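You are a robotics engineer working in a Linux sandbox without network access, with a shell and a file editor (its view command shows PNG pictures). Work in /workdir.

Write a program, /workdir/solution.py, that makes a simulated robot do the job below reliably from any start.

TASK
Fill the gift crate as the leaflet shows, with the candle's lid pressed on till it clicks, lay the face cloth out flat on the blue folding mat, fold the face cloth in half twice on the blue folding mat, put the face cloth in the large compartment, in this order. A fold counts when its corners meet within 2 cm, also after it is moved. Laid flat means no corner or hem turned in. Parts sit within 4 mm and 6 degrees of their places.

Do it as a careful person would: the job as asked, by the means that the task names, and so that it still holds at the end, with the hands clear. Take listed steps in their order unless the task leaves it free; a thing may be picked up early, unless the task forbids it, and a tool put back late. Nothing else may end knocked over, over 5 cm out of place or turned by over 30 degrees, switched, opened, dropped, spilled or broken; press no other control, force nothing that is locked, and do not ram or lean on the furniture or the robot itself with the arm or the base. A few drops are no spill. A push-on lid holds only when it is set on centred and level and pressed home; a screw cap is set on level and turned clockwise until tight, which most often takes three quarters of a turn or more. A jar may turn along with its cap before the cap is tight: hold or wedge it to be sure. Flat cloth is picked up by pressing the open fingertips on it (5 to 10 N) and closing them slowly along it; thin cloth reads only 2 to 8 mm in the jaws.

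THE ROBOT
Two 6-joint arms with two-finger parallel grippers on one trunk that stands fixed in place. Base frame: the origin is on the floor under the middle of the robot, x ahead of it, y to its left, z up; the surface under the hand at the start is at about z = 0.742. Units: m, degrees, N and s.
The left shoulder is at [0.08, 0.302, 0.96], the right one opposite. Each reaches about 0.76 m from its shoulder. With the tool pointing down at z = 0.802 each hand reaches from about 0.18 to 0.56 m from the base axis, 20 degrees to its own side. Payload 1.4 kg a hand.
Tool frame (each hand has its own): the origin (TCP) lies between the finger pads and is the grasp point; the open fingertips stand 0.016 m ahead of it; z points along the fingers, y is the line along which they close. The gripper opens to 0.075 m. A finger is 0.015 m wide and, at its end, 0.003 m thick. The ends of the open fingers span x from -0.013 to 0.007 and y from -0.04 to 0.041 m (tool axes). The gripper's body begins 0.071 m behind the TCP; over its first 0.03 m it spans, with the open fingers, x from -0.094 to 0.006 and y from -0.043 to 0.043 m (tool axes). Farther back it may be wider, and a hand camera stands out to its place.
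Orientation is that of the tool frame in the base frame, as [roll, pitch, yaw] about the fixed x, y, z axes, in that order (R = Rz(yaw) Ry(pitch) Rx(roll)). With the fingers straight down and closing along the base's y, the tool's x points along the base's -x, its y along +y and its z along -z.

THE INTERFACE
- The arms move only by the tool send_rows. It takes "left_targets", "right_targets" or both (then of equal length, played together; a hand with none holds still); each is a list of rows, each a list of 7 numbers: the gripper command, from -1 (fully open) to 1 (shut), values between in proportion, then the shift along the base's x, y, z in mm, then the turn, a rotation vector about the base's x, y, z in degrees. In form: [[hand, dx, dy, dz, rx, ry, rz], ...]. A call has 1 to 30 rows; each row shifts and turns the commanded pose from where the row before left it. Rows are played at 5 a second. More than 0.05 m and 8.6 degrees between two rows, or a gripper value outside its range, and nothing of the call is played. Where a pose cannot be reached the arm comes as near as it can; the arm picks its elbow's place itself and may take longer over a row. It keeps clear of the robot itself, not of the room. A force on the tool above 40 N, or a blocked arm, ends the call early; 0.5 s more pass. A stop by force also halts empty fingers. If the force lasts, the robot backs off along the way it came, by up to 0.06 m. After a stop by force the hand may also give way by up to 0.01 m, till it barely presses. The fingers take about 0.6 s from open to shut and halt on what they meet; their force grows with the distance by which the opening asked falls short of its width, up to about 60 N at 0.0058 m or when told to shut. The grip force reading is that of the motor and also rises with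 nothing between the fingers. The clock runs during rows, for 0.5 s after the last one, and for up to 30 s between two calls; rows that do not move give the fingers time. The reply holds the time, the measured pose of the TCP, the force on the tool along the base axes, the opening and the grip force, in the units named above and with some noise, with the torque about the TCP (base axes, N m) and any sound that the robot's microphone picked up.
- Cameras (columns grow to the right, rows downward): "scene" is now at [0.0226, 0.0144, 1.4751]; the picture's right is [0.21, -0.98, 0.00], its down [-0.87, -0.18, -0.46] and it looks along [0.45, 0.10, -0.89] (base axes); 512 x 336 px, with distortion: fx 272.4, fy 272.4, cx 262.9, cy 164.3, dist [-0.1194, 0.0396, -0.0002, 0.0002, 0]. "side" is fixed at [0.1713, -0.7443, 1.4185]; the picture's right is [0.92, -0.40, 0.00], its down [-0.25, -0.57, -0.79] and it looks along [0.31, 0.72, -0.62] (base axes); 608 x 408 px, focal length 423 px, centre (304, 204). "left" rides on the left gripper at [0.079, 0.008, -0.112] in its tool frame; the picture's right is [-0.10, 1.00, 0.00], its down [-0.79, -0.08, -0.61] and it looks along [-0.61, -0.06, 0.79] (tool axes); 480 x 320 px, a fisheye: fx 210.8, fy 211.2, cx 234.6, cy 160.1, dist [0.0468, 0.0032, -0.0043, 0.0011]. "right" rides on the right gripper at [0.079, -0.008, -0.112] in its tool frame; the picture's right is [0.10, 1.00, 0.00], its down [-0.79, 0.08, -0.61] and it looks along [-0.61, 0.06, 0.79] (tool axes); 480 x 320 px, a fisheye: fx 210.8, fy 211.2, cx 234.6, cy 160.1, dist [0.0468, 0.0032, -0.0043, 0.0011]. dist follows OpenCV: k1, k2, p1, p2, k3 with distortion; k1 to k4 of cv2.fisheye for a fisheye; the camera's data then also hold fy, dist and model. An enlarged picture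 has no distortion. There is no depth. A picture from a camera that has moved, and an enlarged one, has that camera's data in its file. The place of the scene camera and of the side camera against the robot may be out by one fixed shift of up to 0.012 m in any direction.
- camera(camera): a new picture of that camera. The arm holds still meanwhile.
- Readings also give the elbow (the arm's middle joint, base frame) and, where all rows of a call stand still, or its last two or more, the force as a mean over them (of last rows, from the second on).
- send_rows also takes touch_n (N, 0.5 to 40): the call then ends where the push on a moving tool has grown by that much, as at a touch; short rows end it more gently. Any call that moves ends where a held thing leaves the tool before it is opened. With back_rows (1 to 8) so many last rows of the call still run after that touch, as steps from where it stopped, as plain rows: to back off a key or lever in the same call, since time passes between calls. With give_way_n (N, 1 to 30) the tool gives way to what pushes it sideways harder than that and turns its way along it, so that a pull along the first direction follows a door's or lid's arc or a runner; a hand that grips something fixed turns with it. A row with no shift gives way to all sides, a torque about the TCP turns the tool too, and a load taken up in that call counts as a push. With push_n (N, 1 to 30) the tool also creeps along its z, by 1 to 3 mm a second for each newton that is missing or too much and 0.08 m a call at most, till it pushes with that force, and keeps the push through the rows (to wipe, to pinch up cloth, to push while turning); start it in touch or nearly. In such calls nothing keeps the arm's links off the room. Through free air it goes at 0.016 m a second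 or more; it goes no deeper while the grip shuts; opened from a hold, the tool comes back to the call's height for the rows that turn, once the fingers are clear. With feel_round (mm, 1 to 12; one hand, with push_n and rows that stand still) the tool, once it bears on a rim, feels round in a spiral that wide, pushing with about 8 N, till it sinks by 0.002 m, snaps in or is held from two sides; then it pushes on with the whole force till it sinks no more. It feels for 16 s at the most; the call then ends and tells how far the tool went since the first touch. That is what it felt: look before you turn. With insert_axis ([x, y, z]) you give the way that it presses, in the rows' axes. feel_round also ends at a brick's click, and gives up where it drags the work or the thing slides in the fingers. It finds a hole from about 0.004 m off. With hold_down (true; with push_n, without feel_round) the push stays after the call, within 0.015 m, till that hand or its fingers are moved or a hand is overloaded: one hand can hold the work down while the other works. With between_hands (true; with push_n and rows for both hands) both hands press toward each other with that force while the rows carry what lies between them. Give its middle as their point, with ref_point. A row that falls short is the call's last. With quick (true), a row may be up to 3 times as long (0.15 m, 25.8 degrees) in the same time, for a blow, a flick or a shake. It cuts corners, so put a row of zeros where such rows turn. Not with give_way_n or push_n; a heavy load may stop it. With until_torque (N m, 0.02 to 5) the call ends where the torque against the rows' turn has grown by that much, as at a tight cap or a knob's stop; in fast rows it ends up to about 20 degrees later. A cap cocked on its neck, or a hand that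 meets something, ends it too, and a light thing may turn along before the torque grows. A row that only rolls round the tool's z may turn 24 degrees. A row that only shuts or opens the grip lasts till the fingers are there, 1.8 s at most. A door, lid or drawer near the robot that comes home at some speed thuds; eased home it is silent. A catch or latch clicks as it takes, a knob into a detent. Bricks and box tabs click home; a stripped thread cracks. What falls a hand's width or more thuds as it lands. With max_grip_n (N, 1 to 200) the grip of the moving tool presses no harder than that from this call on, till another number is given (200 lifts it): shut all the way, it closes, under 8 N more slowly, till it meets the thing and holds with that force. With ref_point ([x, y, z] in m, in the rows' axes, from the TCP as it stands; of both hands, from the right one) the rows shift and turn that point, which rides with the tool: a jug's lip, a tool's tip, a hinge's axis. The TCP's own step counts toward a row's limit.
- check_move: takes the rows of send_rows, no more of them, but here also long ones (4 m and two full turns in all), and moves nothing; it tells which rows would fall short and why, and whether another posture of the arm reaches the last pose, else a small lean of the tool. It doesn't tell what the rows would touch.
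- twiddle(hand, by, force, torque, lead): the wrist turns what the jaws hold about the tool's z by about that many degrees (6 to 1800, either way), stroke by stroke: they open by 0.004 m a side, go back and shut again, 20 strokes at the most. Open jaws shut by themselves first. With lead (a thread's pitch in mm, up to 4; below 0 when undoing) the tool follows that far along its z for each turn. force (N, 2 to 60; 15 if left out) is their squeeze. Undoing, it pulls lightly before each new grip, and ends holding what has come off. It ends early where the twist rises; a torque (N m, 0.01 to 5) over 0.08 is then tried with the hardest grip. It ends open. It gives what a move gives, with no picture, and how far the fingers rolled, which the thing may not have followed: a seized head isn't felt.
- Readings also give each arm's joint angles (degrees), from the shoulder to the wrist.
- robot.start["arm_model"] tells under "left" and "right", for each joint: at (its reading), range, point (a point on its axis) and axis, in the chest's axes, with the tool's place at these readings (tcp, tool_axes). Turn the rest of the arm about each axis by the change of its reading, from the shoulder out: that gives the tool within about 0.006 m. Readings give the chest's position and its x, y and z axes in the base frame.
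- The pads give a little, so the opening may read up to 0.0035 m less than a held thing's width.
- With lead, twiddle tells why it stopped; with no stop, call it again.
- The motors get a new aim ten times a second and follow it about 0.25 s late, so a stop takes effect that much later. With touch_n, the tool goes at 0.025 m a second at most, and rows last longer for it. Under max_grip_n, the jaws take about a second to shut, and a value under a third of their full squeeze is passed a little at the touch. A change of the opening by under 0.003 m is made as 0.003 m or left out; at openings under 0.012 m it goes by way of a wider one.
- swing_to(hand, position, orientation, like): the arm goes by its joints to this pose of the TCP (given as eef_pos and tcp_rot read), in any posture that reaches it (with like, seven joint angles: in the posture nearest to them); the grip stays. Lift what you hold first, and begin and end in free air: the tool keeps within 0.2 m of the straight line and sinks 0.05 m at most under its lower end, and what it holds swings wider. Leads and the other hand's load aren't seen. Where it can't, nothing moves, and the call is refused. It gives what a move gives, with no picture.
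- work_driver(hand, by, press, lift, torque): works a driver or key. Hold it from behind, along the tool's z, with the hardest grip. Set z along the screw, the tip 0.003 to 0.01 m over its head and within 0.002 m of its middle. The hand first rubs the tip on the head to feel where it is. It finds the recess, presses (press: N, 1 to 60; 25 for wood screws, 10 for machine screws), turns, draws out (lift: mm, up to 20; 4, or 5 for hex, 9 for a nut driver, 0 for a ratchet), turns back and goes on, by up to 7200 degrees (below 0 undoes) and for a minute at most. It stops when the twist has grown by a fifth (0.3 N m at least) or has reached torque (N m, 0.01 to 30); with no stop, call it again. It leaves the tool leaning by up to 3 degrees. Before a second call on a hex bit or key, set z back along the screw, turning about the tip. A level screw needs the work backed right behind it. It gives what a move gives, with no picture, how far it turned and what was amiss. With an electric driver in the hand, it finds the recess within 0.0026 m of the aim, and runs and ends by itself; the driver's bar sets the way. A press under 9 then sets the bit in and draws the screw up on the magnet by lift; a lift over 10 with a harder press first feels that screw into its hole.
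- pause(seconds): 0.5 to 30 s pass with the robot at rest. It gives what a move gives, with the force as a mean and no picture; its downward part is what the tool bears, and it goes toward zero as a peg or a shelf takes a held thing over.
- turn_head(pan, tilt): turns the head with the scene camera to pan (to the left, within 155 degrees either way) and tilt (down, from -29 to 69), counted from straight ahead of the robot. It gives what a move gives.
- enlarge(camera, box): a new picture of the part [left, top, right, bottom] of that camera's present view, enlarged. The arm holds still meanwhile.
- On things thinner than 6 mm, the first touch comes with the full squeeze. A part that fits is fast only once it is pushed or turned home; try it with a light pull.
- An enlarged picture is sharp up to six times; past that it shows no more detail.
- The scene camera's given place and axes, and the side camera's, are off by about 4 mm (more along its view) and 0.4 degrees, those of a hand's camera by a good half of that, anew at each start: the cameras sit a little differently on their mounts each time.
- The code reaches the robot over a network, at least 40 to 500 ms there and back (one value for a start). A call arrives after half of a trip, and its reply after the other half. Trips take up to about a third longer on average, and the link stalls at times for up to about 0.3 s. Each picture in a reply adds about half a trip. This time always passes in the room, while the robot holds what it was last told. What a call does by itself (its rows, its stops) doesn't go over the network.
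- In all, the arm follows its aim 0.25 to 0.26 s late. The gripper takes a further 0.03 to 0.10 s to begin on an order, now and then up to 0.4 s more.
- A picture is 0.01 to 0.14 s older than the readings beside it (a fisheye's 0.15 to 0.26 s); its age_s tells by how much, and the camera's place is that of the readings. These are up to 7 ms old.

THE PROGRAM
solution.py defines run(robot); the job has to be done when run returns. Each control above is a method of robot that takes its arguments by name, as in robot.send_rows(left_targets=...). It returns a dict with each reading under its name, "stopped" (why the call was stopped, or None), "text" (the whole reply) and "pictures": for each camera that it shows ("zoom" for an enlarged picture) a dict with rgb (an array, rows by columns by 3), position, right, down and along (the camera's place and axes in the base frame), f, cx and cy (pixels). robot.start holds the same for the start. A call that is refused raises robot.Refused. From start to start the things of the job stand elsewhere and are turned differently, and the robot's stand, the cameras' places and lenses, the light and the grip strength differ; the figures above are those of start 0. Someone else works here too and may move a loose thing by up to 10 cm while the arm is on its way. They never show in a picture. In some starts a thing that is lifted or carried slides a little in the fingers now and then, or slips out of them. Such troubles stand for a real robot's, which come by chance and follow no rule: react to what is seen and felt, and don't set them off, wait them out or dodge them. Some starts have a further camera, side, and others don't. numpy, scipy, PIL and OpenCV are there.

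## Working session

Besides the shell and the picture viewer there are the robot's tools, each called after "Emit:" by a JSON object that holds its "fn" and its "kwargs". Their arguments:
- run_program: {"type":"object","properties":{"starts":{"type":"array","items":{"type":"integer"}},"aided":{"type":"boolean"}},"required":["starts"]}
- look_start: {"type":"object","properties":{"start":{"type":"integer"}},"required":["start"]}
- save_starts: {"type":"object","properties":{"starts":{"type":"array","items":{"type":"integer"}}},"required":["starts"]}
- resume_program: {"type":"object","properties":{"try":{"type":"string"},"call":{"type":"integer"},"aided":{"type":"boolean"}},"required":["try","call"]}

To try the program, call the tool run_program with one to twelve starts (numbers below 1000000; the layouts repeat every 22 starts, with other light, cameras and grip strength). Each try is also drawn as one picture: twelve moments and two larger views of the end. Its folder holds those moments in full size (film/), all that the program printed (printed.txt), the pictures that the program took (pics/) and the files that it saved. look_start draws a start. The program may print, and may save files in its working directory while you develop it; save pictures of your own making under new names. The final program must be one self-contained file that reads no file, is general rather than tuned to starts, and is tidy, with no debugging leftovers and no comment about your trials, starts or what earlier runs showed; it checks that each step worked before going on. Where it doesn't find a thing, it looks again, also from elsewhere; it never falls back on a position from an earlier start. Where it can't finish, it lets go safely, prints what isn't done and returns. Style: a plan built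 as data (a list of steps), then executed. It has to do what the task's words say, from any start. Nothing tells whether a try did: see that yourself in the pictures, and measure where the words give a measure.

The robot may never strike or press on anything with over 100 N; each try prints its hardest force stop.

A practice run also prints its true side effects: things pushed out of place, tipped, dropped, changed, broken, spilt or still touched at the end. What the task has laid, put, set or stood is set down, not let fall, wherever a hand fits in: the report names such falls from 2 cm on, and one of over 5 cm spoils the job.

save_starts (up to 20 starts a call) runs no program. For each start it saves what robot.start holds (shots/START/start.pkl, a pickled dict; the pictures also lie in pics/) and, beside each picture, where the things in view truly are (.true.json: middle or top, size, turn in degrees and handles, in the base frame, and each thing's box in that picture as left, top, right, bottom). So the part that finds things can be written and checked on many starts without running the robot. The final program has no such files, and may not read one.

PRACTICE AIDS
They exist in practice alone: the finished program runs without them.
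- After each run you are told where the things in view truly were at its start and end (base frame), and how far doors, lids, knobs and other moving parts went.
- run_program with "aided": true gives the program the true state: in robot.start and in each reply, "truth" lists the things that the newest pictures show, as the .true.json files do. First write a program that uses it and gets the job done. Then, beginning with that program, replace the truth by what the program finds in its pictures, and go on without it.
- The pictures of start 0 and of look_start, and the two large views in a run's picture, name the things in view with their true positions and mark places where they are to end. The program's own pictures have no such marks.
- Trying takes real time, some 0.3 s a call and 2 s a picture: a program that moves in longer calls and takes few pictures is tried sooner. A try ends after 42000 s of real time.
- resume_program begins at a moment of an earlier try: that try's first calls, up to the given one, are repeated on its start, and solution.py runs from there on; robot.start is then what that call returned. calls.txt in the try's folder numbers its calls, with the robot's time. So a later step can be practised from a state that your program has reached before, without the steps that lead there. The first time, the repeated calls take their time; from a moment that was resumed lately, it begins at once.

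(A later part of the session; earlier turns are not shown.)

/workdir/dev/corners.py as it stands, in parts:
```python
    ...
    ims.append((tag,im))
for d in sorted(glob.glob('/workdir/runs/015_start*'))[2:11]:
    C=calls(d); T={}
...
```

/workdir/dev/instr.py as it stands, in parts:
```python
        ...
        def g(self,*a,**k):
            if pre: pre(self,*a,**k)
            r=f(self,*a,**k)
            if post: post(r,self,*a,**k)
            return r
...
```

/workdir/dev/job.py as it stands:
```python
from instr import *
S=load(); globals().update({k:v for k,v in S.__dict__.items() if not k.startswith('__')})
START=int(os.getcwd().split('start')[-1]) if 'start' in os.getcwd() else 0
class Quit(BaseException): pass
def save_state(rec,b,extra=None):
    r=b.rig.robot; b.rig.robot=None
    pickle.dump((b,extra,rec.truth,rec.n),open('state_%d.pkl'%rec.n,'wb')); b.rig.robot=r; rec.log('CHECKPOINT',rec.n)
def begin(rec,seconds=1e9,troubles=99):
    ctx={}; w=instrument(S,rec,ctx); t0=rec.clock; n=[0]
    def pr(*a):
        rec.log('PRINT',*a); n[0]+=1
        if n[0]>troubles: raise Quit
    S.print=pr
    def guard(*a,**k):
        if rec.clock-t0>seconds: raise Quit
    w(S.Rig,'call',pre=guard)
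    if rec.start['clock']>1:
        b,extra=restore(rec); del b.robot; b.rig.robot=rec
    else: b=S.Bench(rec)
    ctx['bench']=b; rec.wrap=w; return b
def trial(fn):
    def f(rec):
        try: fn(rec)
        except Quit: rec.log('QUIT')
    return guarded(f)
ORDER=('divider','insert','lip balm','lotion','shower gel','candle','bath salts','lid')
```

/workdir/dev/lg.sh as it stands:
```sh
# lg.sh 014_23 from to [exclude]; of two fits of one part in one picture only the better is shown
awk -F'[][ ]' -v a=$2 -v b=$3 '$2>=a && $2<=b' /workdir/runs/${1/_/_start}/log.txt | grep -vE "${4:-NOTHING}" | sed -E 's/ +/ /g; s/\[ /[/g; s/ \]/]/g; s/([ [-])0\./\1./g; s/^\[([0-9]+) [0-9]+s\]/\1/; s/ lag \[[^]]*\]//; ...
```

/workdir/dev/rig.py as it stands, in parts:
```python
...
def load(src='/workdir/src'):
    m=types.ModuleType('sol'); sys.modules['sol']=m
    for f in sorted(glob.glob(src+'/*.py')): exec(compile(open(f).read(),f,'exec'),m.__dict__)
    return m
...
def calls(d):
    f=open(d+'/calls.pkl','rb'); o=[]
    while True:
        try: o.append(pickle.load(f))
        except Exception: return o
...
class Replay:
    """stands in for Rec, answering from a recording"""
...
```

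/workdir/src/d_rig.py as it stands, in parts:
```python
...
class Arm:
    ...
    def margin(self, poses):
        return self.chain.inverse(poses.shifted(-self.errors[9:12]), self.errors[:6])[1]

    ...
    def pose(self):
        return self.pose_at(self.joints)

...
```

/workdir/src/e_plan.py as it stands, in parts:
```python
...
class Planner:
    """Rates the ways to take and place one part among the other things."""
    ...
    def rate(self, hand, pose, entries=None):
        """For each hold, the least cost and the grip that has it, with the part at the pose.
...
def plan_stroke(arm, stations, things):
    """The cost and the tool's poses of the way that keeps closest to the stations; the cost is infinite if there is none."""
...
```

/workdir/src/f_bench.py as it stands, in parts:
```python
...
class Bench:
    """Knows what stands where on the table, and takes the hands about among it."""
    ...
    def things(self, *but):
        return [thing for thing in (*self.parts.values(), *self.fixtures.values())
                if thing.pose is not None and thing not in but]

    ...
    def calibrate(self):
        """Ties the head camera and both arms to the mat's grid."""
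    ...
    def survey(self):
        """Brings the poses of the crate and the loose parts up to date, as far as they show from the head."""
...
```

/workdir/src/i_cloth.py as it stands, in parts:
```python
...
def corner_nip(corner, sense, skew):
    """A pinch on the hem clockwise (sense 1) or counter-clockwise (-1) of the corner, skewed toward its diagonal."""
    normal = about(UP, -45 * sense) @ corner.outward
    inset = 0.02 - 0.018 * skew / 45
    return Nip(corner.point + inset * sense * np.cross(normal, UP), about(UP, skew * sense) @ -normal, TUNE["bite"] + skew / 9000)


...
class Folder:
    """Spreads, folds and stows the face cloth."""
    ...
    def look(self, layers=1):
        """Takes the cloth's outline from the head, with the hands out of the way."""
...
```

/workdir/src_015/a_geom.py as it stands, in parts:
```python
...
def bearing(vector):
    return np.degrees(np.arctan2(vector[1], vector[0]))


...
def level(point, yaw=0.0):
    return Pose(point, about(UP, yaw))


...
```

```bash
cd /workdir/dev; python - <<'E'
from rig import *
C=calls('../runs/016_start35')
last=None
for _,_,r in C:
    for t in r.get('truth',[]):
        if t['name']=='cork insert':
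            k=(t['centre'],t['yaw'],t['tilt'])
            if k!=last: print(r['n'],k)
            last=k
print([ (t['name'],t.get('centre',t.get('top')),t.get('yaw')) for t in C[0][2]['truth'] if t['name'] in('gift crate','blue folding mat')])
import json
for s in range(22):
    T={}
    for f in glob.glob('../shots/%d/pics/*.true.json'%s):
        d=json.load(open(f)); d=d if isinstance(d,list) else d['things']
        for t in d: T[t['name']]=t
    i=T.get('cork insert'); c=T['gift crate']; 
    print(s,i and np.round(i['centre'][:2],2),i and round(i['yaw']),'crate',np.round(c['centre'][:2],2),'r %.2f'%np.hypot(i['centre'][0]-.08,abs(i['centre'][1])-.302),end=' | ' if s%2==0 else '\n')
E
python show.py 3 0.7 016_35:99,109,119
```

```text
0 ([0.786, -0.465, 0.753], -167.0, 0)
88 ([0.758, -0.442, 0.753], -168.0, 0)
93 ([0.76, -0.442, 0.753], -168.0, 0)
94 ([0.775, -0.367, 0.753], 179.0, 0)
104 ([0.752, -0.284, 0.753], 179.0, 0)
114 ([0.726, -0.276, 0.769], 173.0, 53)
[('blue folding mat', [0.53, -0.085, 0.742], -90.0), ('gift crate', [0.53, -0.38, 0.763], -90.0)]
0 [ 0.56 -0.24] -93 crate [ 0.38 -0.23] r 0.49 | 1 [ 0.74 -0.48] -21 crate [ 0.48 -0.38] r 0.68
2 [ 0.76 -0.24] -32 crate [ 0.48 -0.23] r 0.69 | 3 [ 0.63 -0.24] -86 crate [ 0.43 -0.18] r 0.56
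4 [ 0.64 -0.29] 92 crate [ 0.43 -0.18] r 0.56 | 5 [ 0.65 -0.48] 31 crate [ 0.38 -0.38] r 0.60
6 [ 0.77 -0.21] -171 crate [ 0.48 -0.23] r 0.69 | 7 [ 0.72 -0.44] -53 crate [ 0.48 -0.33] r 0.66
8 [ 0.62 -0.04] -89 crate [ 0.43 -0.23] r 0.60 | 9 [ 0.75 -0.38] -156 crate [ 0.48 -0.28] r 0.67
10 [ 0.76 -0.34] -124 crate [ 0.48 -0.33] r 0.68 | 11 [ 0.61 -0.3 ] -108 crate [ 0.38 -0.18] r 0.53
12 [ 0.69 -0.34] 105 crate [ 0.43 -0.33] r 0.61 | 13 [ 0.79 -0.46] -167 crate [ 0.53 -0.38] r 0.72
14 [ 0.67 -0.36] -127 crate [ 0.43 -0.33] r 0.59 | 15 [ 0.62 -0.26] -85 crate [ 0.43 -0.23] r 0.54
16 [ 0.72 -0.48] 91 crate [ 0.48 -0.38] r 0.66 | 17 [ 0.62 -0.17] -92 crate [ 0.43 -0.18] r 0.56
18 [ 0.62 -0.23] -86 crate [ 0.43 -0.23] r 0.54 | 19 [ 0.68 -0.2 ] 92 crate [ 0.48 -0.33] r 0.61
20 [ 0.62 -0.14] -93 crate [ 0.43 -0.18] r 0.56 | 21 [ 0.76 -0.4 ] -78 crate [ 0.48 -0.33] r 0.68
3
```

View /workdir/view/a.png

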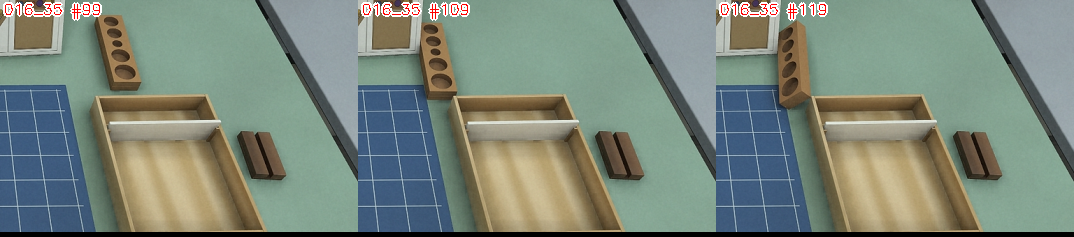

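```bash
cd /workdir/dev; cat mock.py; bash lg.sh 016_38 120 400 'spot|travel|grip \{| q \.' | sed -n '/PACK lid/,$p' | head -70
```

```text
"""kinematic dry run with perfect perception"""
import sys; sys.path.insert(0,'/workdir/dev')
from instr import *
import json
from scipy.spatial.transform import Rotation as Rot
def layout(i):
    T={}
    for f in glob.glob(f'/workdir/shots/{i}/pics/*.true.json'):
        for t in json.load(open(f))['things']: T[t['name']]=t
    return T
class Mock:
    Refused=RuntimeError
    def __init__(s,S,i,verbose):
        s.S=S; s.start=pickle.load(open(f'/workdir/shots/{i}/start.pkl','rb')); s.n=0; s.clock=0; s.truth={}; s.v=verbose; s.i=i
        s.P={h:S.read_pose(s.start,h) for h in S.HANDS}; s.o={h:.075 for h in S.HANDS}; s.stop={h:0 for h in S.HANDS}; s.worst=1
    def log(s,*a):
        t=' '.join(str(x) for x in a)
        if s.v or any(k in t for k in('SLIDE','PRINT','HIT')): print(s.i,'[%d %.0f]'%(s.n,s.clock),t)
    def reply(s):
        r=dict(stopped=None,text=s.__dict__.pop('snd',''),pictures={})
        for h,P in s.P.items(): r.update({h+'_eef_pos':P.p,h+'_tcp_rot':Rot.from_matrix(P.R).as_euler('xyz',True),h+'_opening':s.o[h],h+'_wrist_force':[0,0,0],h+'_joint angles':0})
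        return r
    def send_rows(s,**k):
        S=s.S; s.n+=1
        for h in S.HANDS:
            for r in k.get(h+'_targets',[]):
                assert S.norm(np.array(r[1:4]))<=50 and S.norm(np.array(r[4:]))<=8.6,r
                s.P[h]=S.Pose(s.P[h].p+np.array(r[1:4])/1000,S.rotation(np.radians(r[4:]))@s.P[h].R); s.o[h]=max((1-r[0])*.0375,s.stop[h])
                a=s.b.arms[h]; T=a.pose_at(a.chain.inverse(s.P[h])[0])
                for t in s.b.things(a.load):
                    f,b=S.hand_clearance(h,S.stack([T]),s.o[h],[t]); l=S.gaps_to([t],(T@a.held)(a.load.hull),0).min() if a.load and t.name!=S.FITS[a.load.name].host and t.name not in('holder','candle') else 1
                    if min(f[0],b[0],l)<-.0025: s.log('HIT',h,t.name,f,b,l)
        s.clock+=.5+.2*max(len(k.get(h+'_targets',[])) for h in S.HANDS)
        if 'push_n' in k: s.snd='heard: snap'
        if 'feel_round' in k: s.P['right']=s.P['right'].raised(-.008)
        return s.reply()
    def swing_to(s,**k): return s.reply()
    pause=swing_to
def dry(i,verbose=False,shift=0):
    S=load(); T=layout(i); m=Mock(S,i,verbose); b=m.b=S.Bench(m); os.chdir('/tmp')
    for a in b.arms.values(): a.errors[9]=shift/1000; a.errors[3]=np.radians(shift/4.4)
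    S.GEAR_PLAY[:]=0
    for a in b.arms.values(): a.lags*=0
    S.track=lambda v,p,g,u,o=():S.Sighting(g,u,1.)
    S.Rig.look=lambda *a,**k:types.SimpleNamespace(pose=S.Pose())
    w=instrument(S,m,{}); b.mat=S.level(T['blue folding mat']['top'])
    w(S.Packer,'pick',pre=lambda self,p,c:m.stop.__setitem__(c.arm.hand,c.hold.width))
    w(S.Packer,'let_go',post=lambda r,self,a:m.stop.__setitem__(a.hand,0))
    for n,p in b.parts.items(): t=T[NAMES[n]]; p.pose=S.level(S.at_height(t['centre'],t['foot_top_z'][0]),t['yaw']+90*(n=='crate'))
    b.fixtures['holder'].pose=b.parts['divider'].pose.at_height(.74); b.fixtures['heap'].pose=S.level(S.at_height(T['face cloth']['centre'],.74))
    b.fixtures['leaflet'].pose=S.level(b.mat([.29,0,0]))@S.Pose(R=S.about(S.EY,15))
    b.rig.move(S.PARKED); k=S.Packer(b); t=time.process_time()
    try:
        for n in('divider','insert','lip balm','lotion','shower gel','candle','bath salts','lid'): k.pack(n)
    except S.Failed as e: print('FAILED',e)
    print(i,'clock %.0f cpu %.1f'%(m.clock,time.process_time()-t))
if __name__=='__main__':
    if len(sys.argv)>2: dry(int(sys.argv[2]),True,float(sys.argv[1]))
    else:
        for i in range(22): dry(i,False,float(sys.argv[1]))
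```

```bash
cd /workdir/dev; grep -n "PACK" ../runs/016_start38/log.txt ../runs/016_start41/log.txt | cut -c1-80; bash lg.sh 016_38 0 400 'spot|travel|grip \{| q \.' | sed -n '/PACK lid/,$p' | head -64
```

```text
../runs/016_start38/log.txt:18:[23 34s] PACK divider
../runs/016_start38/log.txt:64:[44 74s] PACK insert
../runs/016_start38/log.txt:125:[85 164s] PACK candle
../runs/016_start38/log.txt:174:[114 223s] PACK lid
../runs/016_start41/log.txt:16:[23 26s] PACK divider
../runs/016_start41/log.txt:62:[44 56s] PACK insert
../runs/016_start41/log.txt:126:[84 122s] PACK candle
../runs/016_start41/log.txt:180:[113 168s] PACK lid
114 PACK lid
114 PICK lid left hd -20 tilt 45 -> hd -40 tilt 45 tip [4.6  4] w .039200000000000006 final False
116 lid q .83 [-1.5 1.5 1.1] .6° err [-1.9 1.9 1.6] lean .6/0
117 l z .7576 off [.6 .3 -1] [-.2 .3 -.1] F [-4  2] o .0558
118 SET_DOWN
120 lid q .87 [.4 -.6 .4] .7° err [-2.8  3.2] lean .7/1
120 lid q .87 [.5 -.6 .4] .8° err [-2.7  3.2] lean .8/1
121 l z .7572 off [.4 .1 2.1] [-.1 -.2 .2] F [-4 6 10] o .0378
121 LET_GO
123 l z .7787 off [.3 -2.1 -.7] [-.5 -.2 -.3] F [- - -2] o .054
123 PICK lid right hd 40 tilt 25 -> hd -20 tilt 25 tip [.8  4] w .039200000000000006 final True
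125 lid q .77 [3.6 -.5 2.6] .5° err [.1 .6 4.5] lean .5/0
126 r z .7646 off [1 - 1.3] [.1 -.1 ] F [1 - 1] o .0549
127 SEAT
129 lid q .88 [.9 -.6 -.9] 1.4° err [-.6 -.4 -.7] lean 13.1/12
129 lid q .87 [.9 -.6 -.9] 1.4° err [-.6 -.4 -.7] lean 13.1/12
129 candle q .86 [1 -1.2 1.5] .1° err [.4 -.6 ] lean .4/1
129 rel [-1.8 -.9 28.6] lean 13.5 
130 r z .8329 off [1.3 -1.1 2.7] [.1 -.4 .1] F [-5 2 1] o .0381
131 lid q .86 [.1 - -.1] .1° err [-1.2 -.7 -] lean 12.1/11
131 lid q .86 [.1 - -.1] .1° err [-1.2 -.7 -.1] lean 12.1/11
131 candle q .86 [-.4 -.2 .1] .1° err [.1 -.8 .1] lean .3/1
131 rel [-1.1 -1 19.1] lean 12.4 
132 r z .8331 off [1.3  .6] [-.1 - .1] F [1 - -1] o .0381
133 lid q .86 [.1 - -] .1° err [-.6 .1 -.7] lean 11.8/10
133 lid q .87 [.1 - -.1] .1° err [-.6 .1 -.7] lean 11.8/10
133 candle q .82 [.1 .4 -.2] .1° err [.2 -.4 -.1] lean .3/1
133 rel [-1.6 -.6 17.6] lean 12.1 
134 r z .8329 off [1 -.8 .5] [-.2 - .1] F [ - -2] o .0381
135 lid q .86 [- - -] .0° err [-.3 -.2 -1] lean 11.8/10
135 lid q .86 [- - -] .0° err [-.3 -.2 -.9] lean 11.8/10
135 candle q .80 [-.3 -.1 -] .0° err [-.1 -.5 -.1] lean .2/1
135 rel [-2 -.8 17.4] lean 12.0 
136 r z .8191 off [7.8 -.5 4.9] [-.3 -1.3 -] F [-4 1 2] o .0381
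137 lid q .77 [-.1  .1] .6° err [-1.3 -.1 ] lean .5/1
137 lid q .78 [-.1  .1] .6° err [-1.3 -.1 ] lean .5/1
138 r z .8345 off [2.4 -.6 .7] [- .1 -.1] F [6 -1 -] o .0381
139 lid q .84 [.1 - -.1] .1° err [-.7 -.2 -1.1] lean .8/3
139 lid q .84 [.1 - -.1] .1° err [-.7 -.2 -1.1] lean .8/3
139 candle q .48 [2.8 .2 -.3] .1° err [-8.3 .7 -.4] lean .3/5
139 rel [2.2 -.7 18.1] lean .6 
140 r z .8329 off [- .2 -1.3] [.3 .5 -.3] F [5 -1 -2] o .0381
141 lid q .79 [-.1  ] .2° err [-.6 .1 -.6] lean 11.2/10
141 lid q .79 [-.1  ] .2° err [-.6 .1 -.6] lean 11.2/10
141 candle q .34 [-.4 .2 -.4] .1° err [-11.5 .7 -.5] lean .3/5
141 rel [-3.3 .6 15.7] lean 11.5 
142 r z .8191 off [8.2 -1 5] [-.4 -1.8 -.2] F [-3 1 1] o .0381
143 lid q .78 [.2 -.1 -.2] .1° err [-.8 -.2 -.3] lean 1.4/0
143 lid q .75 [.3 -.1 -.2] .1° err [-.8 -.2 -.3] lean 1.3/0
144 r z .8348 off [1.6 -.6 -.9] [-.2 .1 -.1] F [- - -1] o .0381
145 lid q .86 [-.2  .2] .3° err [-.5 .3 -.3] lean .6/2
145 lid q .86 [-.2  .2] .3° err [-.5 .3 -.3] lean .6/2
145 candle q .87 [5.7 -.7 -] .1° err [-.4 -.2 .9] lean .3/2
145 rel [-4.2 .4 17] lean .4 
146 r z .8328 off [.7 .1 -.4] [.2 .3 -] F [4 -1 -1] o .0381
147 lid q .84 [-.1  ] .0° err [-1.1 .4 -.9] lean 11.6/10
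147 lid q .85 [-.1  ] .0° err [-1.1 .4 -.9] lean 11.6/10
147 candle q .77 [.4 .1 -] .0° err [-.1 -.1 .9] lean .2/2
147 rel [-2.8 -.6 16.5] lean 11.8 
148 r z .8190 off [6 - 3.9] [-.2 -1.1 .1] F [-4 1 ] o .0381
149 lid q .80 [.3 -.1 -.2] .3° err [-.6 .1 -.4] lean .6/1
149 lid q .80 [.5 -.1 -.3] .6° err [-.5  -.4] lean .3/1
150 r z .8347 off [1.3 -.3 ] [-  .1] F [1  -1] o .0381
151 lid q .88 [-.3 .1 .2] .3° err [-.5 .2 -.3] lean .7/2
```

```bash
cd /workdir/dev; grep -n -i '"lid"\|"candle"' ../src/c_parts.py | cut -c1-260; for s in 26 41; do echo == $s; bash lg.sh 016_$s 0 400 'spot|travel|grip \{|lid q \.' | sed -n '/PACK lid/,$p' | sed -n '/SEAT/,$p' | head -32; done; grep -n "rel" instr.py | cut -c1-300
```

```text
118:         "bath salts": (25.6, 17.8), "candle": (69.2, 19.8)}
138:        Part("candle", "gold", candle + [cylinder(17.6, (30, 44))], candle, [cylinder(16.4, (40, 44))]),
139:        Part("lid", "gold", [cylinder(19.6, (0, 12.7))]))}
== 26
116 SEAT
118 lid q .81 [.6 .3 .4] 3.0° err [-1.8 -1 -.7] lean 14.3/13
118 lid q .81 [.7 .3 .3] 3.1° err [-1.7 -1 -.8] lean 14.4/13
118 candle q .87 [.1 -1.4 .7] .1° err [.3 -1.8 -.8] lean .6/1
118 rel [-2.6 1.6 28.4] lean 14.7 
119 r z .8298 off [-1.6 -1.7 .1] [-.1 .3 -.1] F [-3  ] o .0382
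120 lid q .75 [- - ] .2° err [-1.3 -1.4 -.6] lean 11.1/10
120 lid q .75 [- - ] .3° err [-1.3 -1.4 -.6] lean 11.0/10
120 candle q .81 [-.5 .1 .3] .1° err [-.2 -1.7 -.4] lean .5/1
120 rel [-4 -1.9 16.1] lean 11.5 
121 r z .8301 off [-.1 .6 -.1] [ -.1 .2] F [4  -2] o .0382
122 lid q .81 [  ] .1° err [-1.4 -.9 -.6] lean 11.6/11
122 lid q .81 [  ] .2° err [-1.4 -.9 -.6] lean 11.5/11
122 candle q .83 [-.7 .5 -.4] .1° err [-.9 -1.2 -.9] lean .4/1
122 rel [-2.3 .2 16.6] lean 11.9 
123 r z .8160 off [3.1 -.2 .1] [.2 -1 ] F [-4  1] o .0382
124 lid q .80 [.2 - -.1] .0° err [-1.8 -.4 -.5] lean .3/0
124 lid q .79 [.2 - -.2] .1° err [-1.8 -.4 -.6] lean .4/0
125 r z .8127 off [.2 -.8 1.4] [- -.1 ] F [1 1 7] o .0382
126 lid q .71 [-.1 - .2] .4° err [-1.2 -.7 -.1] lean .6/1
126 lid q .71 [-.2 - .3] .6° err [-1.3 -.7 ] lean .8/1
126 LET_GO
128 r z .8333 off [-.1 -.7 -1.4] [-.1 - ] F [  -1] o .0541
128 PRESS
130 lid q .80 [-.3 .5 1.5] .1° err [-1.5 -1.2 1.3] lean .5/0
131 r z .8245 off [-.3 .6 -.4] [-.2 .1 -] F [-3 -1 -] o .0
132 ! send_rows None ['heard: snap']
136 crate q .81 [.3 -.1 ] .1° err [1 -.2 -1.6] yaw -.1 lean .2/0
137 insert q .91 [-.1 .5 1.5] 1.3° err [.1 1.1 -.1] yaw -.3 lean .6/0
137 insert q .91 [2.1 .3 1.8] 1.1° err [-.1 1.1 .1] yaw -.3 lean .7/0
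138 lid q .69 [-.7 2.1 1.1] 1.4° err [-1.8 1 2.9] lean .9/0
138 lid q .72 [.3 2.4 1.1] 1.6° err [-2.3 1.2 3.5] lean 1.3/0
== 41
198 SEAT
200 lid q .82 [.8 .7 -] 1.2° err [-1.7 .5 1] lean 13.0/12
200 lid q .82 [.9 .7 -] 1.2° err [-1.7 .5 1] lean 13.1/12
200 candle q .83 [.3 -.7 1.2] .2° err [-.7 -.3 .9] lean .7/2
200 rel [1.3 1.7 28.4] lean 13.7 
201 r z .8308 off [.1 -.3 .6] [-.1 - ] F [-1 1 ] o .0377
202 lid q .79 [.1 - -.1] .2° err [-2.3 -.6 .8] lean 11.5/10
202 lid q .79 [.2 - -.1] .2° err [-2.3 -.6 .8] lean 11.6/10
202 candle q .85 [-.5 -.2 -.1] .1° err [-1.2 -.4 .8] lean .6/2
202 rel [-2.9 -.2 17.3] lean 12.1 
203 r z .8172 off [5.2 -.1 .9] [-.2 -1.5 .1] F [-4 1 1] o .0377
204 lid q .84 [-.4  .2] .2° err [-1.9 -.7 .8] lean .8/1
204 lid q .84 [-.4  .2] .3° err [-1.9 -.7 .8] lean 1.0/1
205 r z .8136 off [4.9  2] [-.1 -1 .1] F [-4 1 2] o .0377
206 lid q .81 [-.1 - -] .2° err [-2 -.3 1.3] lean .6/1
206 lid q .80 [-.1 - -.1] .4° err [-2 -.3 1.3] lean .8/1
206 LET_GO
208 r z .8345 off [1.3 1.2 -2.1] [.1 .1 .2] F [ -1 -2] o .0536
208 PRESS
209 QUIT
209 END wall 1144 cpu 20
48:    def rel(r,self,arm,place,lee,host=None):
49:        if host: o=self.goal(arm.load).inv()@arm.load.pose; log('   rel',mm(self.goal(arm.load).R@o.p),'lean %.1f'%o.lean,'' if arm.load.round else 'yaw %.1f'%S.wrap(o.yaw,180))
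50:    wrapm(S.Packer,'sight',post=rel)
```

```bash
cd /workdir/dev; python - <<'E'
from rig import *
for d,a,b in(('016_start38',129,160),('016_start41',198,209),('016_start26',118,134)):
    C=calls('../runs/'+d); print(d); T={}
    for nm,k,r in C:
        new=False
        for t in r.get('truth',[]): T[t['name']]=t
        if a<=r['n']<=b and nm!='send_rows':
            l,c,k=T['candle lid'],T['travel candle'],T['gift crate']
            print(' ',r['n'],'lid-candle',((np.array(l['centre'])-c['centre'])*1000).round().astype(int).tolist(),'tilts',l['tilt'],c['tilt'],'candle',c['centre'],'crate',k['centre'][0])
E
python show.py 4 0.62 016_38:135,137,143 016_26:124
```

```text
016_start38
  129 lid-candle [-2, -1, 50] tilts 12 1 candle [0.586, -0.448, 0.782] crate 0.48
  131 lid-candle [-1, -1, 40] tilts 11 1 candle [0.586, -0.448, 0.782] crate 0.48
  133 lid-candle [-2, -1, 39] tilts 10 1 candle [0.586, -0.448, 0.782] crate 0.48
  135 lid-candle [-3, -1, 39] tilts 10 1 candle [0.586, -0.448, 0.782] crate 0.48
  137 lid-candle [-2, 0, 28] tilts 1 5 candle [0.597, -0.449, 0.782] crate 0.49
  139 lid-candle [-8, 0, 40] tilts 3 5 candle [0.597, -0.449, 0.782] crate 0.49
  141 lid-candle [-15, 1, 37] tilts 10 5 candle [0.597, -0.449, 0.782] crate 0.49
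  143 lid-candle [3, 0, 29] tilts 0 2 candle [0.592, -0.449, 0.781] crate 0.49
  145 lid-candle [-4, 0, 39] tilts 2 2 candle [0.592, -0.449, 0.781] crate 0.49
  147 lid-candle [-3, -1, 39] tilts 10 2 candle [0.592, -0.449, 0.781] crate 0.49
  149 lid-candle [-1, -1, 28] tilts 1 3 candle [0.6, -0.449, 0.781] crate 0.493
  151 lid-candle [-6, -1, 40] tilts 2 3 candle [0.6, -0.449, 0.781] crate 0.493
  153 lid-candle [-3, 1, 38] tilts 10 3 candle [0.6, -0.449, 0.781] crate 0.493
  155 lid-candle [6, -1, 29] tilts 1 3 candle [0.601, -0.449, 0.781] crate 0.493
  157 lid-candle [4, -1, 42] tilts 2 3 candle [0.601, -0.449, 0.781] crate 0.493
  159 lid-candle [-5, 0, 38] tilts 10 3 candle [0.601, -0.449, 0.781] crate 0.493
016_start41
  200 lid-candle [1, 1, 49] tilts 12 2 candle [0.588, -0.393, 0.781] crate 0.481
  202 lid-candle [-3, 0, 38] tilts 10 2 candle [0.588, -0.393, 0.781] crate 0.481
  204 lid-candle [-1, 0, 25] tilts 1 1 candle [0.595, -0.393, 0.78] crate 0.492
  206 lid-candle [0, 0, 22] tilts 1 0 candle [0.594, -0.393, 0.78] crate 0.492
016_start26
  118 lid-candle [-2, 1, 49] tilts 13 1 candle [0.53, -0.25, 0.782] crate 0.43
  120 lid-candle [-4, -2, 37] tilts 10 1 candle [0.53, -0.25, 0.782] crate 0.43
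  122 lid-candle [-3, 0, 37] tilts 11 1 candle [0.53, -0.25, 0.782] crate 0.43
  124 lid-candle [1, 0, 23] tilts 0 4 candle [0.533, -0.251, 0.781] crate 0.43
  126 lid-candle [0, -1, 22] tilts 1 1 candle [0.531, -0.25, 0.78] crate 0.43
  130 lid-candle [0, 0, 22] tilts 0 0 candle [0.531, -0.25, 0.78] crate 0.43
  134 lid-candle [0, 0, 21] tilts 0 0 candle [0.532, -0.25, 0.78] crate 0.43
4
```

View /workdir/view/a.png

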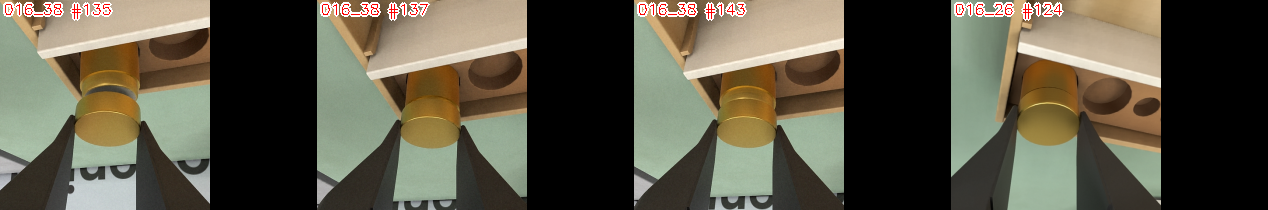

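```bash
cd /workdir; sed -n '60,290p' src/c_parts.py
```

```text
def cylinder(radius, z, x=0.0):
    return box((x - radius, x + radius), radius, z, True)


@dataclass(eq=False)
class Part:
    """A rigid thing. Its frame stands at the middle of its foot.

    `drawn` are the solids whose edges show in pictures, `rims` those of which only the top edge shows.
    """
    name: str
    colour: str
    solids: list
    drawn: list = None
    rims: list = ()
    holes: list = ()
    pose: Pose = None
    seated_in: "Part" = None

    def __post_init__(self):
        self.drawn = self.drawn or self.solids
        self.round = self.solids[0].round
        self.half = np.max([solid.centre + solid.half for solid in self.solids], 0) * (1, 1, 0.5)
        self.height = 2 * self.half[2]
        self.middle = UP * self.half[2]
        self.hull = np.concatenate([solid.rim(end, 0.008) for solid in self.drawn for end in (-1, 1)])[:, :3]

    def distance(self, points):
        local = self.pose.local(points)
        return np.max([np.min([solid.distance(local) for solid in self.solids], 0)]
                      + [-hole.distance(local) for hole in self.holes], 0)

    def blocks(self, pose, points, ends):
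        points, ends = pose.local(points), pose.local(ends)
        return np.any([solid.blocks(points, ends) for solid in self.solids], 0)

    def edges(self, pose, eye, others=()):
        """Points on the edges that the eye sees, and their directions."""
        spacing = norm(self.half) / 30
        ease = 0.0003 * self.round
        outline = np.concatenate([solid.rim(end, spacing, ease) for solid in self.drawn for end in (-1, 1)]
                                 + [solid.sides(pose.local(eye), spacing) for solid in self.drawn])
        if self.round:
            points = pose(outline[:, :3])
            outline = outline[~self.blocks(pose, points, 2 * points - eye)]
        edges = np.concatenate([outline] + [solid.rim(1, spacing) for solid in self.rims])
        points = pose(edges[:, :3])
        hidden = self.blocks(pose, points, eye)
        for other in others:
            hidden |= other.blocks(other.pose, points, eye)
        return points[~hidden], edges[~hidden, 3:] @ pose.R.T


HOLDER_FLOOR = 0.005
CRATE_FLOOR = 0.006

# for each item: its hole's place along the insert, and the hole's radius, in millimetres
HOLES = {"shower gel": (-74.2, 14.8), "lotion": (-38.6, 14.8), "lip balm": (-8.0, 9.8),
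         "bath salts": (25.6, 17.8), "candle": (69.2, 19.8)}


def make_parts():
    bottle = [cylinder(14, (0, 60)), cylinder(9.3, (68, 82))]
    shoulder = [cylinder(13.9, (50, 64)), cylinder(11.5, (60, 69))]
    candle = [cylinder(19, (0, 36))]
    walls = [solid for s in (-1, 1) for solid in (
        box((s * 131, s * 137), 102, (0, 46)), box(137, (s * 96, s * 102), (0, 46)),
        box((58.5, 62.5), (s * 91, s * 97), (0, 46)), box((69.5, 73.5), (s * 91, s * 97), (0, 46)))]
    return {part.name: part for part in (
        Part("crate", "wood", walls + [box(137, 102, (0, 6))], [box(137, 102, (0, 46))], [box(131, 96, (6, 46))]),
        Part("divider", "white", [box(95, 3, (0, 52))]),
        Part("insert", "cork", [box(94.5, 26, (0, 26))],
             rims=[cylinder(radius, (12, 26), x) for x, radius in HOLES.values()],
             holes=[cylinder(radius, (12, 60), x) for x, radius in HOLES.values()]),
        Part("shower gel", "blue", bottle + shoulder, bottle),
        Part("lotion", "green", bottle + shoulder, bottle),
        Part("lip balm", "orange", [cylinder(9, (0, 68))]),
        Part("bath salts", "purple", [cylinder(17, (0, 62))]),
        Part("candle", "gold", candle + [cylinder(17.6, (30, 44))], candle, [cylinder(16.4, (40, 44))]),
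        Part("lid", "gold", [cylinder(19.6, (0, 12.7))]))}


# ---------------------------------------------------------------- finding parts in pictures

@dataclass
class Sighting:
    """A fitted pose, its covariance, and the share of the part's visible edges that bear it out."""
    pose: Pose
    doubt: np.ndarray
    quality: float


def best_of(sightings):
    return max(filter(None, sightings), key=lambda sighting: sighting.quality, default=None)


def doubt(across, height, lean, yaw):
    """Covariance of a shift in millimetres and a turn in degrees about a part's middle, in the room's axes."""
    return np.diag(np.r_[np.array([across, across, height]) / 1000, np.radians([lean, lean, yaw])] ** 2 + 1e-12)


def displaced(part, pose, twist):
    middle, turn = pose(part.middle), rotation(twist[3:])
    return Pose(turn @ (pose.p - middle) + middle + twist[:3], turn @ pose.R)


def edge_profiles(view, part, pose, others, spread):
    """Searches across each visible edge of the part.

    Gives how a twist moves the edges, in pixels, and for every offset searched the way to the nearest edge seen.
    """
    points, along = part.edges(pose, view.pose.p, others)
    pixels = view.project(points)
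    keep = view.contains(pixels, 4) & ~view.lookup(view.fingers, pixels)
    points, along, pixels = points[keep], along[keep], pixels[keep]
    if len(points) < 20:
        return None, None
    tangent = unit(view.project(points + 1e-4 * along) - pixels)
    normal = tangent[:, ::-1] * (1, -1)
    per_shift = np.stack([dot(view.project(points + 1e-5 * e) - pixels, normal) / 1e-5 for e in np.eye(3)], 1)
    slope = np.c_[per_shift, np.cross(points - pose(part.middle), per_shift)]
    reach = int(min(3 * norm(slope @ spread).max(), 90)) + 5
    offsets = np.arange(-reach - 1, reach + 2)
    grid = (pixels[:, None] + offsets[:, None] * normal[:, None]).astype(np.float32)
    right, down = (cv2.remap(image, grid[..., 0], grid[..., 1], cv2.INTER_LINEAR) for image in view.gradients)
    strength, sideways = (norm(right * d[:, :1, None] + down * d[:, 1:, None]) for d in (normal, tangent))
    before, here, after = strength[:, :-2], strength[:, 1:-1], strength[:, 2:]
    peak = ((here > before) & (here >= after) & (here > view.grain) & (here > 2 * sideways[:, 1:-1])
            & (here > 0.45 * ndimage.maximum_filter1d(here, 9)))
    places = offsets[1:-1] + (after - before) / (2 * np.maximum(2 * here - before - after, 1e-9))
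    below = np.maximum.accumulate(np.where(peak, places, -1e3), 1) - offsets[1:-1]
    above = np.minimum.accumulate(np.where(peak, places, 1e3)[:, ::-1], 1)[:, ::-1] - offsets[1:-1]
    return slope, np.where(np.abs(below) < np.abs(above), below, above)


def best_twist(slope, gaps, spread):
    """Random search, coarse to fine, for the twist that brings most edges onto edges in the picture."""
    random = np.random.default_rng(0)
    rows = thin_out(np.arange(len(gaps)), 140)
    moves, reach, misses = (slope @ spread)[rows], gaps.shape[1] // 2, np.abs(gaps)
    best = np.zeros((1, 6))
    for size in (1.2, 0.5, 0.25, 0.12, 0.06):
        tries = np.r_[best, best[random.integers(len(best), size=900)] + size * random.normal(size=(900, 6))]
        at = np.clip(np.rint(tries @ moves.T).astype(int) + reach, 0, 2 * reach)
        tolerance = max(1.5, size * reach / 7)
        cost = np.minimum(misses[rows, at] / tolerance, 1).mean(1) + 0.004 * dot(tries, tries)
        best = tries[np.argsort(cost)[:15]]
    return spread @ best[0]


def track(view, part, guess, uncertainty, others=()):
    """Fits the part's edges to the picture, starting from a guess with that covariance."""
    spread, twist = np.linalg.cholesky(uncertainty), np.zeros(6)
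    others = [other for other in others if other is not part and other.pose is not None]
    for share, tolerance in ((1, 0), (0.3, 0), (0, 3.0), (0, 2.0), (0, 1.5), (0, 1.5)):
        slope, gaps = edge_profiles(view, part, displaced(part, guess, twist), others, spread * share)
        if slope is None:
            return Sighting(guess, uncertainty, 0.0)
        if share:
            twist = twist + best_twist(slope, gaps, spread * share)
            continue
        gap = gaps[:, gaps.shape[1] // 2]
        blur = np.maximum(1, 0.00025 * norm(slope[:, :3]))
        weighted = slope.T * np.maximum(1 - (gap / (1.5 * tolerance * blur)) ** 2, 0) ** 2 / (1.5 * blur) ** 2
        prior = np.linalg.inv(uncertainty)
        covariance = np.linalg.inv(weighted @ slope + prior)
        twist = twist + covariance @ (weighted @ gap - prior @ twist)
    return Sighting(displaced(part, guess, twist), covariance, (np.abs(gap) < 1.3 * blur).sum() / (len(gap) + 10))


# colours that may be mistaken for one another
LOOKALIKES = {"cork": ("wood",), "orange": ("wood", "cork"), "gold": ("wood", "cork", "gold"), "white": ("wood", "white")}


def silhouette(view, points):
    mask = np.zeros(view.rgb.shape[:2], np.uint8)
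    return cv2.fillConvexPoly(mask, cv2.convexHull(np.rint(view.project(points)).astype(np.int32)), 1) > 0


def resting_poses(part, fallen):
    """The ways in which the part may rest on the table, with its middle over the origin."""
    if fallen:
        turns = [about(UP, yaw) @ about(EY, 90) for yaw in range(0, 360, 15)]
        return [Pose(UP * (TABLE_Z + part.half[0]) - turn @ part.middle, turn) for turn in turns]
    yaws = {"crate": range(-30, 31, 5), "divider": range(-90, 90, 6), "insert": range(-180, 180, 9)}
    return [level(UP * (TABLE_Z + HOLDER_FLOOR * (part.name == "divider")), yaw) for yaw in yaws.get(part.name, [0])]


def rough_poses(view, part, others, fallen):
    """Poses at which the part's outline fits a patch of its colour, best first."""
    mask = view.mask(part.colour) & ~view.mask("table")
    for other in others:
        if other is not part and other.pose is not None and other.colour in LOOKALIKES.get(part.colour, ()):
            mask &= ~silhouette(view, other.pose(other.hull))
    count, labels, stats, centres = cv2.connectedComponentsWithStats(grow(mask, 5).astype(np.uint8))
    found = []
    for blob in 1 + np.argsort(-stats[1:, 4])[:12]:
        for rest in resting_poses(part, fallen):
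            middle = rest(part.middle)
            spot = view.on_plane(centres[blob], middle[2])
            outline = view.project(rest(part.hull) + spot - middle) - centres[blob]
            outline = cv2.convexHull(np.rint(outline).astype(np.int32))
            area, size = cv2.contourArea(outline), np.abs(outline).max() + 6
            if norm(spot[:2]) > 1.05 or area < 12 or stats[blob, 4] < 0.15 * area:
                break
            inside = cv2.fillConvexPoly(np.zeros((2 * size + 1,) * 2, np.uint8), outline + size, 1) > 0
            ring = grow(inside, 11) & ~inside
            kernel = (inside / inside.sum() - ring / ring.sum()).astype(np.float32)
            left, top, width, height = stats[blob, :4]
            window = np.pad(mask, size)[top:top + height + 2 * size, left:left + width + 2 * size]
            _, score, _, at = cv2.minMaxLoc(cv2.matchTemplate(window.astype(np.float32), kernel, cv2.TM_CCORR))
            if score > 0.2:
                found.append((score, rest.shifted(view.on_plane(np.add(at, (left, top)), middle[2]) - middle)))
    poses = []
    for _, pose in sorted(found, key=lambda item: -item[0]):
        if all(norm(pose.p - other.p) > 0.02 or pose.angle_to(other) > 20 for other in poses):
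            poses.append(pose)
    return poses[:4]


def spot(view, part, others, fallen=False):
    """The best sighting of the part anywhere in the picture, or None."""
    uncertainty = doubt(6, 1, 0, 0 if part.round and not fallen else 5)
    sightings = [track(view, part, pose, uncertainty, others) for pose in rough_poses(view, part, others, fallen)]
    sightings = [sighting for sighting in sightings if view.contains(view.project(sighting.pose(part.hull))).mean() > 0.85]
    for twin in (other for other in others if other.colour == part.colour and other is not part):
        sightings = [sighting for sighting in sightings if np.median(twin.distance(sighting.pose(part.hull))) > 0.015]
    return best_of(sightings)
```

```bash
cd /workdir/dev; cat > rp.py <<'E'
"""replay a run's calibration to get its Bench"""
from job import *
def bench_of(d,survey=True):
    r=Replay('/workdir/runs/'+d.replace('_','_start')); b=S.Bench(r); b.calibrate()
    if survey: b.survey()
    return b,r
E
python - <<'E'
from rp import *
b,r=bench_of('016_35'); pickle.dump((b.arms['left'].errors,b.arms['right'].errors),open('err35.pkl','wb'))
print(np.degrees(b.arms['right'].errors[:6]),b.arms['right'].errors[6:12])
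c=b.parts['crate']; c.pose=level((.504,-.397,.74),0); d=b.parts['divider']; d.pose=c.pose@FITS['divider'].place
i=b.parts['insert']
for x,y,yaw in((.786,-.465,-167),(.758,-.442,-168),(.775,-.367,179),(.752,-.284,179),(.72,-.44,-168),(.70,-.40,180),(.72,-.4,-135),(.70,-.40,-90),(.66,-.40,-90)):
    i.pose=level((x,y,.74),yaw); P=Planner(i,b.arms,b.things(i)); cs,g=P.rate('right',i.pose); k=cs.argmin(); T=i.pose@g[k]
    free=Planner(i,b.arms,[]).rate('right',i.pose)[0].min()
    print(x,y,yaw,'cost %.1f free %.1f'%(cs[k],free),'tilt',P.holds[k].tilt,(g[k](TIP)*1000).round(),'margin',b.arms['right'].margin(T).round(1))
E
```

```text
[-0.1683  0.5218 -1.1832 -2.8881 -1.5511 -0.729 ] [ 0.0114  0.0034  0.0621 -0.0184  0.0006 -0.0021]
0.786 -0.465 -167 cost inf free inf tilt 0 [-56.   4.  16.] margin -1471.5
0.758 -0.442 -168 cost inf free 1.6 tilt 0 [-56.   4.  16.] margin -1276.9
0.775 -0.367 179 cost 7.8 free 1.1 tilt 45 [70.  0. 12.] margin 10.4
0.752 -0.284 179 cost 8.0 free 0.8 tilt 45 [45.  0. 12.] margin 11.1
0.72 -0.44 -168 cost inf free 0.9 tilt 0 [-56.   4.  16.] margin -1038.7
0.7 -0.4 180 cost 7.1 free 0.4 tilt 45 [-5.  0. 12.] margin 7.7
0.72 -0.4 -135 cost inf free inf tilt 0 [-56.   4.  16.] margin -793.8
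0.7 -0.4 -90 cost 7.1 free 0.7 tilt 45 [-8.  5. 16.] margin 8.4
0.66 -0.4 -90 cost inf free 0.3 tilt 0 [-56.   4.  16.] margin -205.8
```

```bash
cd /workdir/dev; grep -E "quad|PERFORM|CLOTH look|shift" ../runs/016_start22/log.txt | head -10 | sed -E 's/quad .* area/area/' | cut -c1-220; grep -n "" ../runs/016_start22/calls.txt | sed -n '22,30p' | tr '\n' ';'; python show.py 3 0.75 016_22:25,28 016_24:81,95 016_27:51 016_23:90
```

```text
[29 25s]  CLOTH look [[-71, 431, 4], [-161, 386, 1], [-167, 234, 1], [-5, 397, 3]] top 56 open 0.34
[29 25s]   area 0.33 corners [(-5, 398, 0.1), (-104, 486, 2.6), (-166, 234, 0.1)]
[29 25s] PERFORM l 1.2 [-39, 381] 38/-5/2 > [104, 119, 7] -144/0/25 | r 2.3 [-138, 260] -135/-5/47 > [106, -118, 7] 145/0/25
[32 44s]   shift [0, 4]
[34 45s]   shift None
[39 55s]  CLOTH look [[-71, 431, 4], [-161, 386, 1], [-167, 234, 1], [-5, 397, 3]] top 56 open 0.34
[39 55s]   area 0.33 corners [(-5, 398, 0.0), (-104, 485, 2.6), (-166, 234, 0.1)]
[39 55s] PERFORM l 1.2 [-39, 380] 39/-5/2 > [104, 119, 7] -144/0/25 | r 2.3 [-138, 260] -135/-5/47 > [106, -118, 7] 145/0/25
[42 69s]   shift [0, 3]
[43 69s]   shift None
22:22 25.6 s enlarge;23:23 25.8 s enlarge;24:24 27.3 s enlarge;25:25 27.4 s enlarge;26:26 27.7 s enlarge;27:27 28.6 s enlarge;28:28 29.7 s camera;29:29 29.9 s enlarge;30:30 40.9 s send_rows;6
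```

View /workdir/view/a.png

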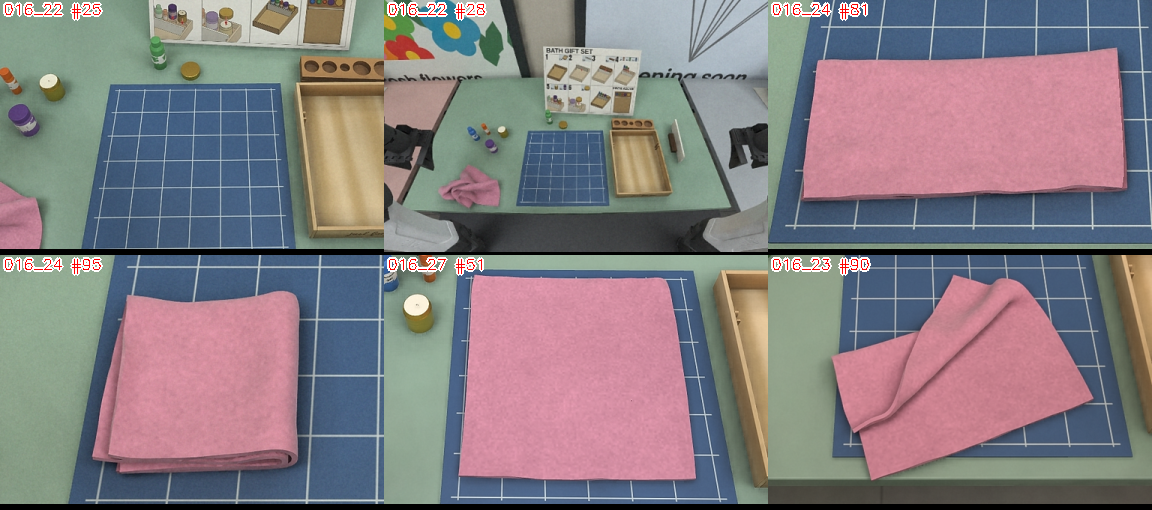

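```bash
cd /workdir/dev; python - <<'E'
from rp import *
b,r=bench_of('016_22'); f=Folder(b); f.look(); a=b.arms['left']
print(np.degrees(a.errors[:6]),a.errors[9:12],b.mat.p)
C=min(f.outline.corners,key=lambda c:c.point[1]+c.flaw); print(C,bearing(C.outward))
for sense,skew in((1,0),(1,15),(1,30),(1,45),(-1,30),(-1,15),(-1,0)):
    nip=corner_nip(C,sense,skew); out=[]
    for h in HANDS:
        c,p=plan_stroke(b.arms[h],[nip.station],b.things()); c2,_=plan_stroke(b.arms[h],[nip.station],[])
        out.append('%s %.1f free %.1f m %.0f'%(h,c,c2,b.arms[h].margin(p[0])))
    print(sense,skew,'facing %.0f'%nip.facing,out)
E
cat mockc.py
```

```text
[ 0.198  -0.2631  0.1038 -3.5816  1.3578 -0.5881] [-0.0274  0.0017 -0.0005] [0.3695 0.0682 0.742 ]
Corner(point=array([0.2009, 0.3008, 0.744 ]), outward=array([-0.6954, -0.7186,  0.    ]), flaw=np.float64(0.10292745536547203)) -134.0572402246432
1 0 facing -179 ['left inf free 0.7 m 30', 'right inf free 0.5 m -1253']
1 15 facing -164 ['left 9.6 free 0.7 m 25', 'right inf free 0.6 m -1168']
1 30 facing -149 ['left inf free 0.5 m 14', 'right inf free 0.9 m -1044']
1 45 facing -134 ['left inf free 0.3 m 6', 'right 9.7 free 1.8 m 2']
-1 30 facing -119 ['left 7.8 free 0.2 m 47', 'right inf free inf m -713']
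-1 15 facing -104 ['left 2.9 free 0.2 m 44', 'right inf free inf m -529']
-1 0 facing -89 ['left 1.8 free 0.1 m 42', 'right inf free inf m -339']
"""reach check of the cloth strokes for all layouts"""
from mock import *
def poly(S,P):
    o=S.Outline.__new__(S.Outline); P=np.array([S.at_height(p,.744) for p in P])
    o.points=np.concatenate([np.linspace(a,b,int(S.norm(b-a)*1000),endpoint=False) for a,b in zip(P,np.roll(P,-1,0))]); o.free=np.ones(len(o.points),bool); o.corners=o.find_corners(); return o
def desc(S,s):
    def att(T):
        y=T.R[:,1]*np.sign(s.poses[0].R[:,1]@-s.nip.inward); return '%d/%d/%d'%(S.bearing(y),np.degrees(np.arcsin(y[2])),np.degrees(np.arctan2(-T.R[2,0],-T.R[2,2])))
    return '%s %.1f %s>%s'%(s.arm.hand[0],s.cost,att(s.poses[0]),att(s.poses[-2])) if s.cost<np.inf else s.arm.hand[0]+' NO@%d'%(len(s.poses)-1)
def dryc(i,shift):
    S=load(); T=layout(i); m=Mock(S,i,0); b=S.Bench(m)
    for a in b.arms.values(): a.errors[9]=shift/1000; a.errors[3]=np.radians(shift/4.4)
    b.mat=mat=S.level(T['blue folding mat']['top']); b.parts['crate'].pose=S.level(mat([-.04*(i==13),-.295,-.002]))
    k=S.Packer(b)
    for n in('divider','insert','lip balm','lotion','shower gel','candle','bath salts','lid'): b.parts[n].pose=k.goal(b.parts[n])
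    b.fixtures['leaflet'].pose=S.level(b.mat([.26,0,0]))@S.Pose(R=S.about(S.EY,15))
    f=S.Folder(b); c=np.array(T['face cloth']['own_corners']); c[:,2]=.744; e=S.bearing(c[3]-c[2]); t=time.process_time()
    f.outline=types.SimpleNamespace(corners=[S.Corner(c[2],S.direction(e+178),0),S.Corner(c[3],S.direction(e-40),0)])
    out=[f.next_spreading(0)]
    r=lambda x0,x1,y0,y1:poly(S,mat([(x0,y0,0),(x1,y0,0),(x1,y1,0),(x0,y1,0)]))
    f.outline=r(-.144,.134,-.139,.139); out+=[f.next_spreading(0),f.first_fold()]
    f.outline=r(-.144,-.005,-.139,.139); out.append(f.second_fold())
    f.outline=r(-.144,-.005,0,.139); out.append(f.stowing())
    print(i,mat.p[:2],' | '.join(', '.join(desc(S,s) for s in o) for o in out),'%.0fs'%(time.process_time()-t))
if __name__=='__main__':
    for i in map(int,sys.argv[2:]) if sys.argv[2:] else range(22): dryc(i,float(sys.argv[1]))
```

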